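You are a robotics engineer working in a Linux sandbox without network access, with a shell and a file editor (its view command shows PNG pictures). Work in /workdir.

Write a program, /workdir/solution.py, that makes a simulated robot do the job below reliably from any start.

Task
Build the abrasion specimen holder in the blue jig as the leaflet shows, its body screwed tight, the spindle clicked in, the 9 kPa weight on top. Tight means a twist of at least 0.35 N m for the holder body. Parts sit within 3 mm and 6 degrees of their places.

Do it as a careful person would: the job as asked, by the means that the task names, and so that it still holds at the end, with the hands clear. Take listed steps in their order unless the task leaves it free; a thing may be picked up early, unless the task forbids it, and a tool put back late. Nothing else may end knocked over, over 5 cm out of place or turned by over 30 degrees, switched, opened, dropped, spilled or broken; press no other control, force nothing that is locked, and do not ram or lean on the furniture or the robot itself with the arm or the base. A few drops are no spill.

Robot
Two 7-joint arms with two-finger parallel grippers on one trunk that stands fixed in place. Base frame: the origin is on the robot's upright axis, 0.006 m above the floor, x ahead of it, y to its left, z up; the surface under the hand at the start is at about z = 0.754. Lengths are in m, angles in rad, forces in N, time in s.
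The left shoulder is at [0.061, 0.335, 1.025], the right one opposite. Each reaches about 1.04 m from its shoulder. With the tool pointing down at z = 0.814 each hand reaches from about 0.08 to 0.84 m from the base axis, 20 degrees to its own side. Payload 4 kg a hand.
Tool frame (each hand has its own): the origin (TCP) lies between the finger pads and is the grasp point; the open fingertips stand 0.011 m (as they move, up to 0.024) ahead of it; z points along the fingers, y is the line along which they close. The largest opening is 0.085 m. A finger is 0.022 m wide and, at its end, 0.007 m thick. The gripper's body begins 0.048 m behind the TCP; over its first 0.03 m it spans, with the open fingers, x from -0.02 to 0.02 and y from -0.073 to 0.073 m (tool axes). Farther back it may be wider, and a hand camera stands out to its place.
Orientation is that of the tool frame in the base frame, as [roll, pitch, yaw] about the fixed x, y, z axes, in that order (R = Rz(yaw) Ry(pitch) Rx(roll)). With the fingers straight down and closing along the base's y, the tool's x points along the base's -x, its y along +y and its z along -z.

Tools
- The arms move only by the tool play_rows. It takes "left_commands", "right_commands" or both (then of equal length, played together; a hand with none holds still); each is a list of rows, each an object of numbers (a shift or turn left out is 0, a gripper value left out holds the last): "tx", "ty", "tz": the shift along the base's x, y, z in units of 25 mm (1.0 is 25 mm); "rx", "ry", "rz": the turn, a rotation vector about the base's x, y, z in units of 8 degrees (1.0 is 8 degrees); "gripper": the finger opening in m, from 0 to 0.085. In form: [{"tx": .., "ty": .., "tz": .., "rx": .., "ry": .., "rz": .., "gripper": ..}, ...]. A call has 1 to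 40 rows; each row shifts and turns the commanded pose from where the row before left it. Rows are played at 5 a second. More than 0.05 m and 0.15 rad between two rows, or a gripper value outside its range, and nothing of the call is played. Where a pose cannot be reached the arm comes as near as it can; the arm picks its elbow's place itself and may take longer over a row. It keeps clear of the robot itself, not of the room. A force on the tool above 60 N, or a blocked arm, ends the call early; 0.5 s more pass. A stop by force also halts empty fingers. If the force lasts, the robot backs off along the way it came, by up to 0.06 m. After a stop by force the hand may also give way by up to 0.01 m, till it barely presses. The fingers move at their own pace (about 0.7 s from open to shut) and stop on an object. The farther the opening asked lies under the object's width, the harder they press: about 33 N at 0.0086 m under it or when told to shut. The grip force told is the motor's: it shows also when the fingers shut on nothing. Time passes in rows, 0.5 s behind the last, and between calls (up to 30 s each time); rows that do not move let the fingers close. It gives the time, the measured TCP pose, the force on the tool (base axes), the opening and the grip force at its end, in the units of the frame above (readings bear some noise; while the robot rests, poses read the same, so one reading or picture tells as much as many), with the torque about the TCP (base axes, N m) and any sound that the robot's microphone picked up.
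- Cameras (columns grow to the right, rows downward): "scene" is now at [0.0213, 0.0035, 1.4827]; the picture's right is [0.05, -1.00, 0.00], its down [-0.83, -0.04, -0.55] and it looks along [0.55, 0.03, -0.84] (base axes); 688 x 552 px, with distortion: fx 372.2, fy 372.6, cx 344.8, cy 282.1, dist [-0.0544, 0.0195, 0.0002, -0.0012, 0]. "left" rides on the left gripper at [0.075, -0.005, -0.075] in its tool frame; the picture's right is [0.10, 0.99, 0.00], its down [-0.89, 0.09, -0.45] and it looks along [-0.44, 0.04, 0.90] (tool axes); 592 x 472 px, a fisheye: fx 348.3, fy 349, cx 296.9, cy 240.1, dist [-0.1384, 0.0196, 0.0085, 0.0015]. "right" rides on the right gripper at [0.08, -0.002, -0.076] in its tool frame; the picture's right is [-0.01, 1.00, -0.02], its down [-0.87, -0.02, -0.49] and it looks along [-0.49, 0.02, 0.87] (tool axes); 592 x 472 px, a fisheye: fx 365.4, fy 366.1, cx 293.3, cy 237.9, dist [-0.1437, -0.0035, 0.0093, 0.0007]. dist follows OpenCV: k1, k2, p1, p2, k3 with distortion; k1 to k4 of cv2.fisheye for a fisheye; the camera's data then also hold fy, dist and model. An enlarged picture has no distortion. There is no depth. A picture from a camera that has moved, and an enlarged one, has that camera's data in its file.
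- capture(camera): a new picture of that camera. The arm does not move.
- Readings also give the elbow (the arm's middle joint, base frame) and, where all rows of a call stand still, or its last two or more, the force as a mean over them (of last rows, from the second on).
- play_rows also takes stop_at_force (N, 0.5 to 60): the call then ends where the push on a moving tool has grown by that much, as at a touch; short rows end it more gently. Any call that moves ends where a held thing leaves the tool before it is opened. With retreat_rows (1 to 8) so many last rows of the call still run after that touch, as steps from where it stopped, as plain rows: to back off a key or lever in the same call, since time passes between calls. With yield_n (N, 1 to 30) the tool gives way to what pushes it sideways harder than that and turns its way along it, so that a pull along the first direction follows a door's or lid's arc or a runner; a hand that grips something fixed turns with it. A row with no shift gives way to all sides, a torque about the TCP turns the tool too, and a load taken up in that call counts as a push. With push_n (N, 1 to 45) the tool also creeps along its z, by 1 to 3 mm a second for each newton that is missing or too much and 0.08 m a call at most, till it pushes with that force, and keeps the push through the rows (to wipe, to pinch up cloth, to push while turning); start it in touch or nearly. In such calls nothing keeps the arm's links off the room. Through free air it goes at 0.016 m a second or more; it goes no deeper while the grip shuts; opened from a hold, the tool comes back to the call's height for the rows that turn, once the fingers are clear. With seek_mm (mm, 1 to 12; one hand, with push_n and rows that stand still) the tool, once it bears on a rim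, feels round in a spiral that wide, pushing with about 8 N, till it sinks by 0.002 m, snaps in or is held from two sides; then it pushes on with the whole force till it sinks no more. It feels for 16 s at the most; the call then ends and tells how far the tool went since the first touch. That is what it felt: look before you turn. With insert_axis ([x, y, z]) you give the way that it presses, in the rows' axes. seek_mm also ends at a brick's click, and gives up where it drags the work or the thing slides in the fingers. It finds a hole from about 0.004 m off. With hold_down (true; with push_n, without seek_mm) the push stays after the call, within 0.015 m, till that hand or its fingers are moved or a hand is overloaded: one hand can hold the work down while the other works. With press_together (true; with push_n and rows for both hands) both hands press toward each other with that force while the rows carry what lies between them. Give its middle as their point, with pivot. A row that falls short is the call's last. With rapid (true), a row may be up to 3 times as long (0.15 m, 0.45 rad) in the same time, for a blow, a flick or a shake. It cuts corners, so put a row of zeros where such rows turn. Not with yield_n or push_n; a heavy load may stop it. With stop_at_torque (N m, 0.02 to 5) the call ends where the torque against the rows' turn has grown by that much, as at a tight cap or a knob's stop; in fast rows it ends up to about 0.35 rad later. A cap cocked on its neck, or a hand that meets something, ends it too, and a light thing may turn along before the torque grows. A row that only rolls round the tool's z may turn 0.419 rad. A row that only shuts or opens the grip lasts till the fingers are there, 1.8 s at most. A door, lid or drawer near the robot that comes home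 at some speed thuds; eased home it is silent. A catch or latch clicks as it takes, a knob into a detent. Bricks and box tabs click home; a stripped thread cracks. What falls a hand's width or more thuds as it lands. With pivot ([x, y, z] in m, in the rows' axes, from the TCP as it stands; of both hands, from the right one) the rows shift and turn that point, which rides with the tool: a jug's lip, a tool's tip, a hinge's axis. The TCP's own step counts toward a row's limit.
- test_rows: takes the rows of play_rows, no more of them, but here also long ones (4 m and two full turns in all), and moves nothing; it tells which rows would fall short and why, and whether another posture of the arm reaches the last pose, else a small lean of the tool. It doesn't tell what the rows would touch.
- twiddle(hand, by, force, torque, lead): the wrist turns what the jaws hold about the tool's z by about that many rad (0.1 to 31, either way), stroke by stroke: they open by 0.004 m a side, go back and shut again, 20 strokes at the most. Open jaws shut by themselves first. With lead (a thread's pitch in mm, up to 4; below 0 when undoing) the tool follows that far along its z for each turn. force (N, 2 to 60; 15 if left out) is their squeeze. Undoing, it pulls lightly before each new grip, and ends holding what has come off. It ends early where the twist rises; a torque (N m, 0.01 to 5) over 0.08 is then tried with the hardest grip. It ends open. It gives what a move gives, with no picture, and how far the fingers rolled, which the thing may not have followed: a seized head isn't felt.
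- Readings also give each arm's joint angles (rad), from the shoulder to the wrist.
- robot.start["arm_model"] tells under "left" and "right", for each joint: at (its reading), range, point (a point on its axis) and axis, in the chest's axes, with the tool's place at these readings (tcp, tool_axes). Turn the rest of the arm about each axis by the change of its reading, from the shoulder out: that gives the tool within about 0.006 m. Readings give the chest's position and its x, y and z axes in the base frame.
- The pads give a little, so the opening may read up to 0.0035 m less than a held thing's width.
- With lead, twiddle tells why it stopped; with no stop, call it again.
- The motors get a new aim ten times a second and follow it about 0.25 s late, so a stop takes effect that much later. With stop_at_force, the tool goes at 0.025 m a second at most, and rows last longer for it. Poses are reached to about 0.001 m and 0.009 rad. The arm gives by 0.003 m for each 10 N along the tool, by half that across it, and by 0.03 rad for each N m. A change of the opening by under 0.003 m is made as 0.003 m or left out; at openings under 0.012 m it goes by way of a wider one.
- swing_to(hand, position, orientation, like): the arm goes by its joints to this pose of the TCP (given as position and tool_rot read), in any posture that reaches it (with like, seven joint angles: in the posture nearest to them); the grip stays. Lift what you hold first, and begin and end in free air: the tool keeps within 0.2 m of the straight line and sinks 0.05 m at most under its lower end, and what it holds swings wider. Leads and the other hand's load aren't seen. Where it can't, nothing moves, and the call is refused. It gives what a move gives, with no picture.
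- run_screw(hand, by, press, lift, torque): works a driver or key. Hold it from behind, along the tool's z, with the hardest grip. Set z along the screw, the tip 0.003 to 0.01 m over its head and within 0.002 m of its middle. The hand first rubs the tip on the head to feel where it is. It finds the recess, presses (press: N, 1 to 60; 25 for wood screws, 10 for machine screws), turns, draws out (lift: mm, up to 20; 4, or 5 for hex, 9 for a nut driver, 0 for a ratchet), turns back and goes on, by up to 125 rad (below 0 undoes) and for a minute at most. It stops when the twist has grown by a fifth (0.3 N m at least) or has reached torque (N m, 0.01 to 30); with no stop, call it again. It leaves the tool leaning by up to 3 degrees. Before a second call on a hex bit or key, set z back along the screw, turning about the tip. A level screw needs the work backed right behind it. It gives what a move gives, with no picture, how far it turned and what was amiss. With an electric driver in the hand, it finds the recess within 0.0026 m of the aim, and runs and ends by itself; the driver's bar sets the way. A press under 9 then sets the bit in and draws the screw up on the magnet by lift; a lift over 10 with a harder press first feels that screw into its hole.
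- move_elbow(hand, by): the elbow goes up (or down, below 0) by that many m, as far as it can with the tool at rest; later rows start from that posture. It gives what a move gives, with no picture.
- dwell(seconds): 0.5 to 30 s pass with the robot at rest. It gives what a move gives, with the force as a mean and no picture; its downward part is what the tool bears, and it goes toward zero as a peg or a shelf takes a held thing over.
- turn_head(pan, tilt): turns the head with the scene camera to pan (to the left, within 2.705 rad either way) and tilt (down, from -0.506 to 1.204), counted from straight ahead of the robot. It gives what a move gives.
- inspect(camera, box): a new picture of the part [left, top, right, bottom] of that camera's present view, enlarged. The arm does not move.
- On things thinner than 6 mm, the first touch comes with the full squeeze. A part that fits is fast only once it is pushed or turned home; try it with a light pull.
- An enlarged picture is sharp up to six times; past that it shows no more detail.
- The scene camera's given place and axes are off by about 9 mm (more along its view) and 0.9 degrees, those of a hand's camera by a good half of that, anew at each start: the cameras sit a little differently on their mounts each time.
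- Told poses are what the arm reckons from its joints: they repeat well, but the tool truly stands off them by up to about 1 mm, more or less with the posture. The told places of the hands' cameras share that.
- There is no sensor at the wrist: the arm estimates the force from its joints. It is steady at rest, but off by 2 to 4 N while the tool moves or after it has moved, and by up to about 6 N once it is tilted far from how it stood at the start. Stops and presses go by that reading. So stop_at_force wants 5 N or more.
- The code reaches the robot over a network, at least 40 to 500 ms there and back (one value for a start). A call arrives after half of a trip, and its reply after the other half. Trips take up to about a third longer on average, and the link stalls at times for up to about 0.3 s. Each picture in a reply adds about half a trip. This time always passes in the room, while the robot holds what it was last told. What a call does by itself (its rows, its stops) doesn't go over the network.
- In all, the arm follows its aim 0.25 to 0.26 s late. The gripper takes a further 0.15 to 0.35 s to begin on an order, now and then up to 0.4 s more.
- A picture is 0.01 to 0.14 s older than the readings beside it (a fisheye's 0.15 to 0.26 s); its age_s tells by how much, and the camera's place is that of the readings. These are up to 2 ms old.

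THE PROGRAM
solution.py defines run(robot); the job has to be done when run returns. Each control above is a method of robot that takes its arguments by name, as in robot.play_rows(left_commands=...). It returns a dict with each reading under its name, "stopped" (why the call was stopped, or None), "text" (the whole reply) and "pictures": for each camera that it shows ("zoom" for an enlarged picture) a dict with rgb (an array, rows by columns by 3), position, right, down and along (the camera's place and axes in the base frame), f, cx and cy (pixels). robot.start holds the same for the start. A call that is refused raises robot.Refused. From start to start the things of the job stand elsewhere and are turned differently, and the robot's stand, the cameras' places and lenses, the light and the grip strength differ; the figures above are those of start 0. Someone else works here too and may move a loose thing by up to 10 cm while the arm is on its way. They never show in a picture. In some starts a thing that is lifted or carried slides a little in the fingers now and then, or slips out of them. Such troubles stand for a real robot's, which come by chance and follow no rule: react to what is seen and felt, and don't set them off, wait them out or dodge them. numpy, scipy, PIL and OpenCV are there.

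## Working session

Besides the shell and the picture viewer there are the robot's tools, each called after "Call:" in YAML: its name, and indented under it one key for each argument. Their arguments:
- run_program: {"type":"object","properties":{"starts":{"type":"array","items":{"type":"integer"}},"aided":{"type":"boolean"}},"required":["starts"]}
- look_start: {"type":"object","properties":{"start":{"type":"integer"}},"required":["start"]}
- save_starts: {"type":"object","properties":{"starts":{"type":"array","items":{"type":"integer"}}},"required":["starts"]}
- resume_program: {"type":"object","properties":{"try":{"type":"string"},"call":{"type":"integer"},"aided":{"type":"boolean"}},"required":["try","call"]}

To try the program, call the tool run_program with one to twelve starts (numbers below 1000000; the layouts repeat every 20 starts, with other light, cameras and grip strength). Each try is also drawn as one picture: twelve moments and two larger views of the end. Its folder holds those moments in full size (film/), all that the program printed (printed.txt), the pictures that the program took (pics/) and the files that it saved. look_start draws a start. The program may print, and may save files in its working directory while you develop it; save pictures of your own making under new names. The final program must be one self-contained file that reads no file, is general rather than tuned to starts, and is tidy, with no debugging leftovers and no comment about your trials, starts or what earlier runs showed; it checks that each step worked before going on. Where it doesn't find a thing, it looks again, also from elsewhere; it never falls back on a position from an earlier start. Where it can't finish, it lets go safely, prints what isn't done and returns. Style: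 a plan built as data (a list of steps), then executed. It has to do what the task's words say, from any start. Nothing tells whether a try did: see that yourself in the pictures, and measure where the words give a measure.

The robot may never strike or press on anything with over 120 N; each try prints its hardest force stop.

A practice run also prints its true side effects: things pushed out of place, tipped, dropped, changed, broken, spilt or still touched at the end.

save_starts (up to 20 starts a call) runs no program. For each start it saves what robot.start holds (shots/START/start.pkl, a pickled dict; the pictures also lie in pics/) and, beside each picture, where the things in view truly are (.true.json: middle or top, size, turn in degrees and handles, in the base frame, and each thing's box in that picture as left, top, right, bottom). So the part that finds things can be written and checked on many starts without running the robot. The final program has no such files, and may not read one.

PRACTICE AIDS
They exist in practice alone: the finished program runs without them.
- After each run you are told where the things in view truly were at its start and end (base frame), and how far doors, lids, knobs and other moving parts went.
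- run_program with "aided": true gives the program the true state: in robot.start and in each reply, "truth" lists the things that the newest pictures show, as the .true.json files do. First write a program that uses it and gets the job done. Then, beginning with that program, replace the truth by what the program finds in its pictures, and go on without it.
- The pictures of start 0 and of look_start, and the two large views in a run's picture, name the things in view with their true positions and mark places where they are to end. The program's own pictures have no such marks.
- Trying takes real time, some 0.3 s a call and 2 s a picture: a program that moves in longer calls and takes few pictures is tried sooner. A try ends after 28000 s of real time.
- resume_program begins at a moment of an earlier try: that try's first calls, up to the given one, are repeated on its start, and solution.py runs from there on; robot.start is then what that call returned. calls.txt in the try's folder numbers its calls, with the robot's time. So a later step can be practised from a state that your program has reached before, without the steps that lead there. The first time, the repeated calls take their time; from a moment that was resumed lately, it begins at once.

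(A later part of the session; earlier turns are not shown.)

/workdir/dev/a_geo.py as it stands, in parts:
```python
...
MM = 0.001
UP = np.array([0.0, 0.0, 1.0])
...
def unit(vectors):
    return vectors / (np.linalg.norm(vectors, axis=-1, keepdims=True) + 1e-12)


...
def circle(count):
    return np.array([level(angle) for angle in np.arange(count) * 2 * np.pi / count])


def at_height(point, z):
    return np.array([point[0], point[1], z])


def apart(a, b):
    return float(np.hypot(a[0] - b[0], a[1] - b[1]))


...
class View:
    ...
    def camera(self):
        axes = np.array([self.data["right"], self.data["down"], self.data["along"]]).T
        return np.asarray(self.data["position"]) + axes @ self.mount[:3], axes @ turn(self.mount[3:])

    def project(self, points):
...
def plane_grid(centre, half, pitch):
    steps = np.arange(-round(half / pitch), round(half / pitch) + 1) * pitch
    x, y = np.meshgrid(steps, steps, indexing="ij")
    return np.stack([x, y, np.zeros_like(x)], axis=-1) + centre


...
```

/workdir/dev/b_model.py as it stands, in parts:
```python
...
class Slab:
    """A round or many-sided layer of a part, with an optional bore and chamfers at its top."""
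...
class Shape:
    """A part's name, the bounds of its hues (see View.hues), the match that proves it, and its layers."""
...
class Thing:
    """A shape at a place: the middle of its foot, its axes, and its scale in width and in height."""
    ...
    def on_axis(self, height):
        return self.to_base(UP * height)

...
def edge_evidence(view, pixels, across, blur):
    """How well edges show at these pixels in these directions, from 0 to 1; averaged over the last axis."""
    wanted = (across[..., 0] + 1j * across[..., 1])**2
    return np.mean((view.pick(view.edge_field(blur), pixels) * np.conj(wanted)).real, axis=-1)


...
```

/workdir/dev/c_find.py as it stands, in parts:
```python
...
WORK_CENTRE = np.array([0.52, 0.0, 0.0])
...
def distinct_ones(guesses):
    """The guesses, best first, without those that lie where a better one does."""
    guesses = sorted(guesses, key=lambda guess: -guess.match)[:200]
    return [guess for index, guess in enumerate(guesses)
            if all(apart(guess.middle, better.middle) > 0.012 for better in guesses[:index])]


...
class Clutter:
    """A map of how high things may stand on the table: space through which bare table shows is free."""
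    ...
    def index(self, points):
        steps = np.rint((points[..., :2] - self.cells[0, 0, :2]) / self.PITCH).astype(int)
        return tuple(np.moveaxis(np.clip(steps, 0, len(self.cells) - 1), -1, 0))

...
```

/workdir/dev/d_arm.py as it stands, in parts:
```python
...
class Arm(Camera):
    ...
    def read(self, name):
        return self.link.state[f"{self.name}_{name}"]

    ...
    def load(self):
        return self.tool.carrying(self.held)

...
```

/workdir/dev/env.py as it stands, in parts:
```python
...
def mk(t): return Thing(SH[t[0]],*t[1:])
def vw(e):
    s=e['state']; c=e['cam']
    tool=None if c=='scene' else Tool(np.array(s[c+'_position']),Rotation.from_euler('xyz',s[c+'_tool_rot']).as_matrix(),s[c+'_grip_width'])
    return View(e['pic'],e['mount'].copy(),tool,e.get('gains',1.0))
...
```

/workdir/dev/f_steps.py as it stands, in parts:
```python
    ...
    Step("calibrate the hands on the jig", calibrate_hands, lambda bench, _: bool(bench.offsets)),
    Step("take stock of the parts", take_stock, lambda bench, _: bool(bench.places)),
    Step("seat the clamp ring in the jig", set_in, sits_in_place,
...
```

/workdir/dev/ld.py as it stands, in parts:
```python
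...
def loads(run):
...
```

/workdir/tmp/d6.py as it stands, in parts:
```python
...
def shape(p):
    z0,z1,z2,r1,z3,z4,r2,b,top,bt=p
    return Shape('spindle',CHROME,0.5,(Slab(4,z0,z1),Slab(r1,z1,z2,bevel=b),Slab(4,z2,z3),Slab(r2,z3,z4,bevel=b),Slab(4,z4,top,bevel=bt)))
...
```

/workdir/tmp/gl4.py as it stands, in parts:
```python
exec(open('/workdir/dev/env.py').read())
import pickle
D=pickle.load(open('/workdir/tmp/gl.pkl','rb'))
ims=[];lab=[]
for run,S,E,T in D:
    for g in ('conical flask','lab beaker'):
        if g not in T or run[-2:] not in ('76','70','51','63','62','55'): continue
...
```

View /workdir/tmp/a.png

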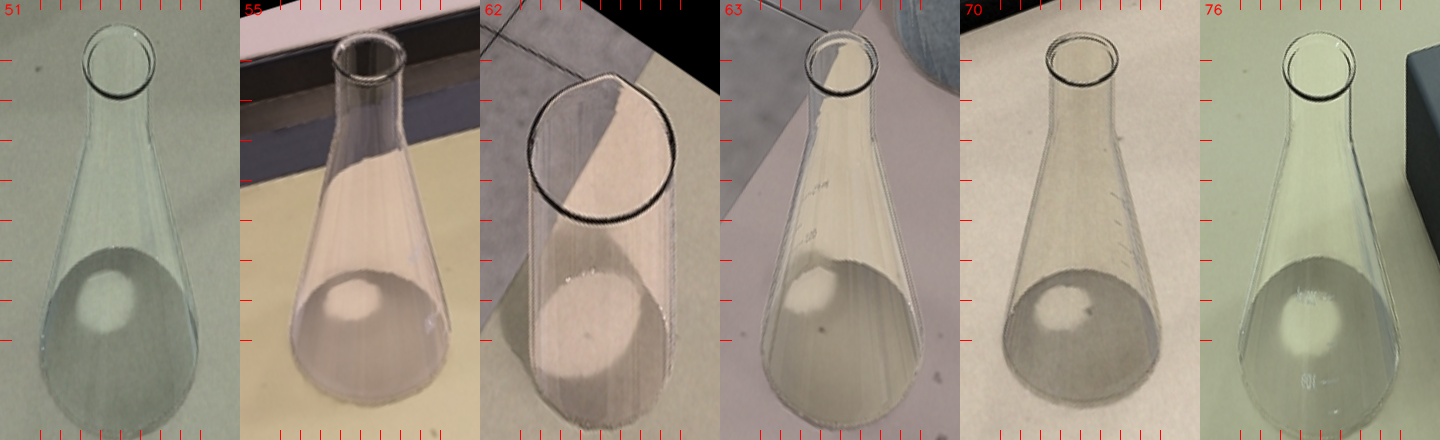

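```bash
cd /workdir; cat > tmp/gl5.py <<'EOF'
exec(open('/workdir/dev/env.py').read())
import pickle
from multiprocessing import Pool
D=pickle.load(open('/workdir/tmp/gl.pkl','rb'))
ANY=((-9,9),)*3
FLASK = Shape("conical flask", ANY, 0.5, (Slab(40, 0, 2), Slab(15.5, 100, 137), Slab(17, 137, 139)))
BEAKER = Shape("lab beaker", ANY, 0.5, (Slab(35.5, 0, 99),))
def glass_at(shape, view, spots, sizes):
    heights, radii = np.transpose([(z, slab.outer) for slab in shape.slabs for z in (slab.low, slab.high)])
    rises = np.linspace(0.1, 0.9, 10)[:, None] * shape.height
    flank = np.interp(rises, heights, radii) * unit(np.cross(UP, spots - view.camera()[0]))[:, None]
    lines = (radii[0] * circle(16), radii[-1] * circle(16) + UP * shape.height, UP * rises + flank, UP * rises - flank)
    scores = np.ones((len(sizes), len(spots)))
    for (score, size), line in itertools.product(zip(scores, sizes), lines):
        pixels = view.project(spots[:, None] + line * size * MM)
        across = unit(np.gradient(pixels, axis=1))[..., ::-1] * [1, -1]
        score *= np.maximum(edge_evidence(view, pixels, across, 1), 0.02)**0.25
    return distinct_ones(Thing(shape, spots[i], np.eye(3), *[sizes[scores[:, i].argmax()]] * 2, scores[:, i].max())
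                         for i in np.argsort(-scores.max(axis=0))[:200])
def one(d):
    run,S,E,T=d
    t0=time.time(); V=[vw(e) for e in E]
    for v in V: v.gains=1.0
    v=V[0]; jig=mk(S['jig']); table=jig.on_axis(-10)[2]; C=Clutter(V,jig,table)
    L=loads(run); n0=[e['n'] for e in L if e.get('tag')=='state' and e['says'].startswith('take stock')][0]
    tiles=[vw(e) for e in L if e.get('kind')=='zoom' and e['cam']=='scene' and e['n']>n0][:6]
    spots=plane_grid(at_height(WORK_CENTRE,table),0.55,0.004).reshape(-1,3)
    spots=spots[(C.top&(C.heights<table+0.13))[C.index(spots)]&(spots[:,0]>0.2)]
    out=[]
    for sh in (FLASK,BEAKER):
        G=glass_at(sh,v,spots,np.arange(0.92,1.13,0.04))[:6]; R=[]
        for g in G:
            z=min(tiles,key=lambda v: abs(v.project(g.middle) / v.rgb.shape[1::-1] - 0.5).max())
            t=glass_at(sh,z,plane_grid(g.foot,0.008,MM).reshape(-1,3),np.arange(0.9,1.15,0.01))[0]
            nm=min(T,key=lambda n:apart(np.array(T[n]['centre']),t.foot) if 'centre' in T[n] else 9)
            R.append('%.2f/%.2f%s'%(g.match,t.match,'='+nm.split()[-1] if apart(np.array(T[nm]['centre']),t.foot)<0.04 else '' if t.match<0.4 else str(np.round(t.foot[:2],2))))
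        out.append(('*' if sh.name in T else ' ')+' '.join(r for i,r in enumerate(R) if i<1 or float(r[5:9])>0.4 or 'flask' in r and sh is FLASK))
    return run[-2:]+' |'.join(out)+' %.0fs'%(time.time()-t0)
for r in map(one,D): print(r)
EOF
python tmp/gl5.py | cut -c1-200
```

```text
45 0.28/0.28 | 0.38/0.40[ 0.24 -0.15] 4s
46*0.46/0.41[0.4 0.1] 0.43/0.75=flask | 0.47/0.30=weight 0.44/0.47[0.38 0.08] 3s
47*0.53/0.48[ 0.87 -0.26] 0.41/0.50=bottle | 0.39/0.31 4s
48 0.32/0.35=weight | 0.38/0.34 0.30/0.43[ 0.87 -0.32] 4s
49 0.29/0.29 | 0.33/0.21 4s
51*0.33/0.34 0.30/0.67=flask | 0.33/0.30 4s
53 0.32/0.27 | 0.38/0.34 4s
55*0.43/0.81=flask 0.19/0.57=flask | 0.31/0.34 4s
40 0.64/0.57[0.75 0.5 ] 0.46/0.48[0.7  0.47] | 0.42/0.38 0.33/0.42[0.93 0.4 ] 3s
42 0.44/0.50=bottle 0.34/0.41=bottle |*0.53/0.85=beaker 0.46/0.56=bottle 5s
44 0.29/0.27 | 0.33/0.30=spindle 0.27/0.42[ 0.87 -0.18] 0.26/0.42[ 0.83 -0.01] 4s
46*0.46/0.41[0.4 0.1] 0.44/0.74=flask | 0.47/0.46[0.39 0.07] 0.44/0.42[0.38 0.09] 3s
53 0.36/0.19 | 0.36/0.32 4s
59 0.40/0.41=body | 0.40/0.33 0.38/0.41[ 0.23 -0.15] 5s
61 0.30/0.23=weight | 0.43/0.15 0.43/0.46=jar 4s
62 0.25/0.41=bottle |*0.40/0.67=beaker 4s
63*0.41/0.42[ 0.29 -0.18] 0.36/0.74=flask 0.35/0.58=flask | 0.40/0.40[ 0.26 -0.17] 4s
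66*0.56/0.86=flask 0.53/0.42[0.41 0.1 ] | 0.51/0.44[0.39 0.07] 3s
70*0.70/0.84=flask 0.26/0.35=flask | 0.46/0.31 4s
72 0.39/0.35 | 0.48/0.56=jar 0.45/0.43[ 0.6  -0.05] 0.44/0.61[ 0.24 -0.12] 0.42/0.45=jar 4s
74 0.32/0.25=body | 0.30/0.20=body 0.28/0.43[ 0.73 -0.21] 3s
76*0.41/0.80=flask 0.31/0.53=flask | 0.36/0.30 5s
77 0.31/0.26 | 0.43/0.41[ 0.57 -0.05] 0.35/0.44[ 0.25 -0.13] 4s
79 0.41/0.44=body | 0.63/0.61=pot 0.51/0.58=pot 0.35/0.44=pot 5s
```

```bash
cd /workdir && wc -l dev/*.py && cat dev/mk.sh && cat tmp/gl5.py
```

```text
   178 dev/a_geo.py
   340 dev/b_model.py
    41 dev/base0.py
   213 dev/c_find.py
   279 dev/d_arm.py
   357 dev/e_bench.py
     4 dev/ed.py
    22 dev/env.py
   429 dev/f_steps.py
    56 dev/ld.py
    14 dev/mont.py
    24 dev/res.py
     6 dev/show.py
    81 dev/x_arm0.py
    26 dev/x_depth.py
    39 dev/x_disc.py
    56 dev/x_exp1.py
    19 dev/x_fault.py
    24 dev/x_jig0.py
    30 dev/x_pinch.py
    81 dev/z_dbg.py
  2319 total
cd /workdir; cat dev/a_geo.py dev/b_model.py dev/c_find.py dev/d_arm.py dev/e_bench.py dev/f_steps.py dev/z_dbg.py - > solution.py; python -m pyflakes solution.py 2>/dev/null | grep -v redefinition; python -c "import solution"
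exec(open('/workdir/dev/env.py').read())
import pickle
from multiprocessing import Pool
D=pickle.load(open('/workdir/tmp/gl.pkl','rb'))
ANY=((-9,9),)*3
FLASK = Shape("conical flask", ANY, 0.5, (Slab(40, 0, 2), Slab(15.5, 100, 137), Slab(17, 137, 139)))
BEAKER = Shape("lab beaker", ANY, 0.5, (Slab(35.5, 0, 99),))
def glass_at(shape, view, spots, sizes):
    heights, radii = np.transpose([(z, slab.outer) for slab in shape.slabs for z in (slab.low, slab.high)])
    rises = np.linspace(0.1, 0.9, 10)[:, None] * shape.height
    flank = np.interp(rises, heights, radii) * unit(np.cross(UP, spots - view.camera()[0]))[:, None]
    lines = (radii[0] * circle(16), radii[-1] * circle(16) + UP * shape.height, UP * rises + flank, UP * rises - flank)
    scores = np.ones((len(sizes), len(spots)))
    for (score, size), line in itertools.product(zip(scores, sizes), lines):
        pixels = view.project(spots[:, None] + line * size * MM)
        across = unit(np.gradient(pixels, axis=1))[..., ::-1] * [1, -1]
        score *= np.maximum(edge_evidence(view, pixels, across, 1), 0.02)**0.25
    return distinct_ones(Thing(shape, spots[i], np.eye(3), *[sizes[scores[:, i].argmax()]] * 2, scores[:, i].max())
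                         for i in np.argsort(-scores.max(axis=0))[:200])
def one(d):
    run,S,E,T=d
    t0=time.time(); V=[vw(e) for e in E]
    for v in V: v.gains=1.0
    v=V[0]; jig=mk(S['jig']); table=jig.on_axis(-10)[2]; C=Clutter(V,jig,table)
    L=loads(run); n0=[e['n'] for e in L if e.get('tag')=='state' and e['says'].startswith('take stock')][0]
    tiles=[vw(e) for e in L if e.get('kind')=='zoom' and e['cam']=='scene' and e['n']>n0][:6]
    spots=plane_grid(at_height(WORK_CENTRE,table),0.55,0.004).reshape(-1,3)
    spots=spots[(C.top&(C.heights<table+0.13))[C.index(spots)]&(spots[:,0]>0.2)]
    out=[]
    for sh in (FLASK,BEAKER):
        G=glass_at(sh,v,spots,np.arange(0.92,1.13,0.04))[:6]; R=[]
        for g in G:
            z=min(tiles,key=lambda v: abs(v.project(g.middle) / v.rgb.shape[1::-1] - 0.5).max())
            t=glass_at(sh,z,plane_grid(g.foot,0.008,MM).reshape(-1,3),np.arange(0.9,1.15,0.01))[0]
            nm=min(T,key=lambda n:apart(np.array(T[n]['centre']),t.foot) if 'centre' in T[n] else 9)
            R.append('%.2f/%.2f%s'%(g.match,t.match,'='+nm.split()[-1] if apart(np.array(T[nm]['centre']),t.foot)<0.04 else '' if t.match<0.4 else str(np.round(t.foot[:2],2))))
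        out.append(('*' if sh.name in T else ' ')+' '.join(r for i,r in enumerate(R) if i<1 or float(r[5:9])>0.4 or 'flask' in r and sh is FLASK))
    return run[-2:]+' |'.join(out)+' %.0fs'%(time.time()-t0)
for r in map(one,D): print(r)
```

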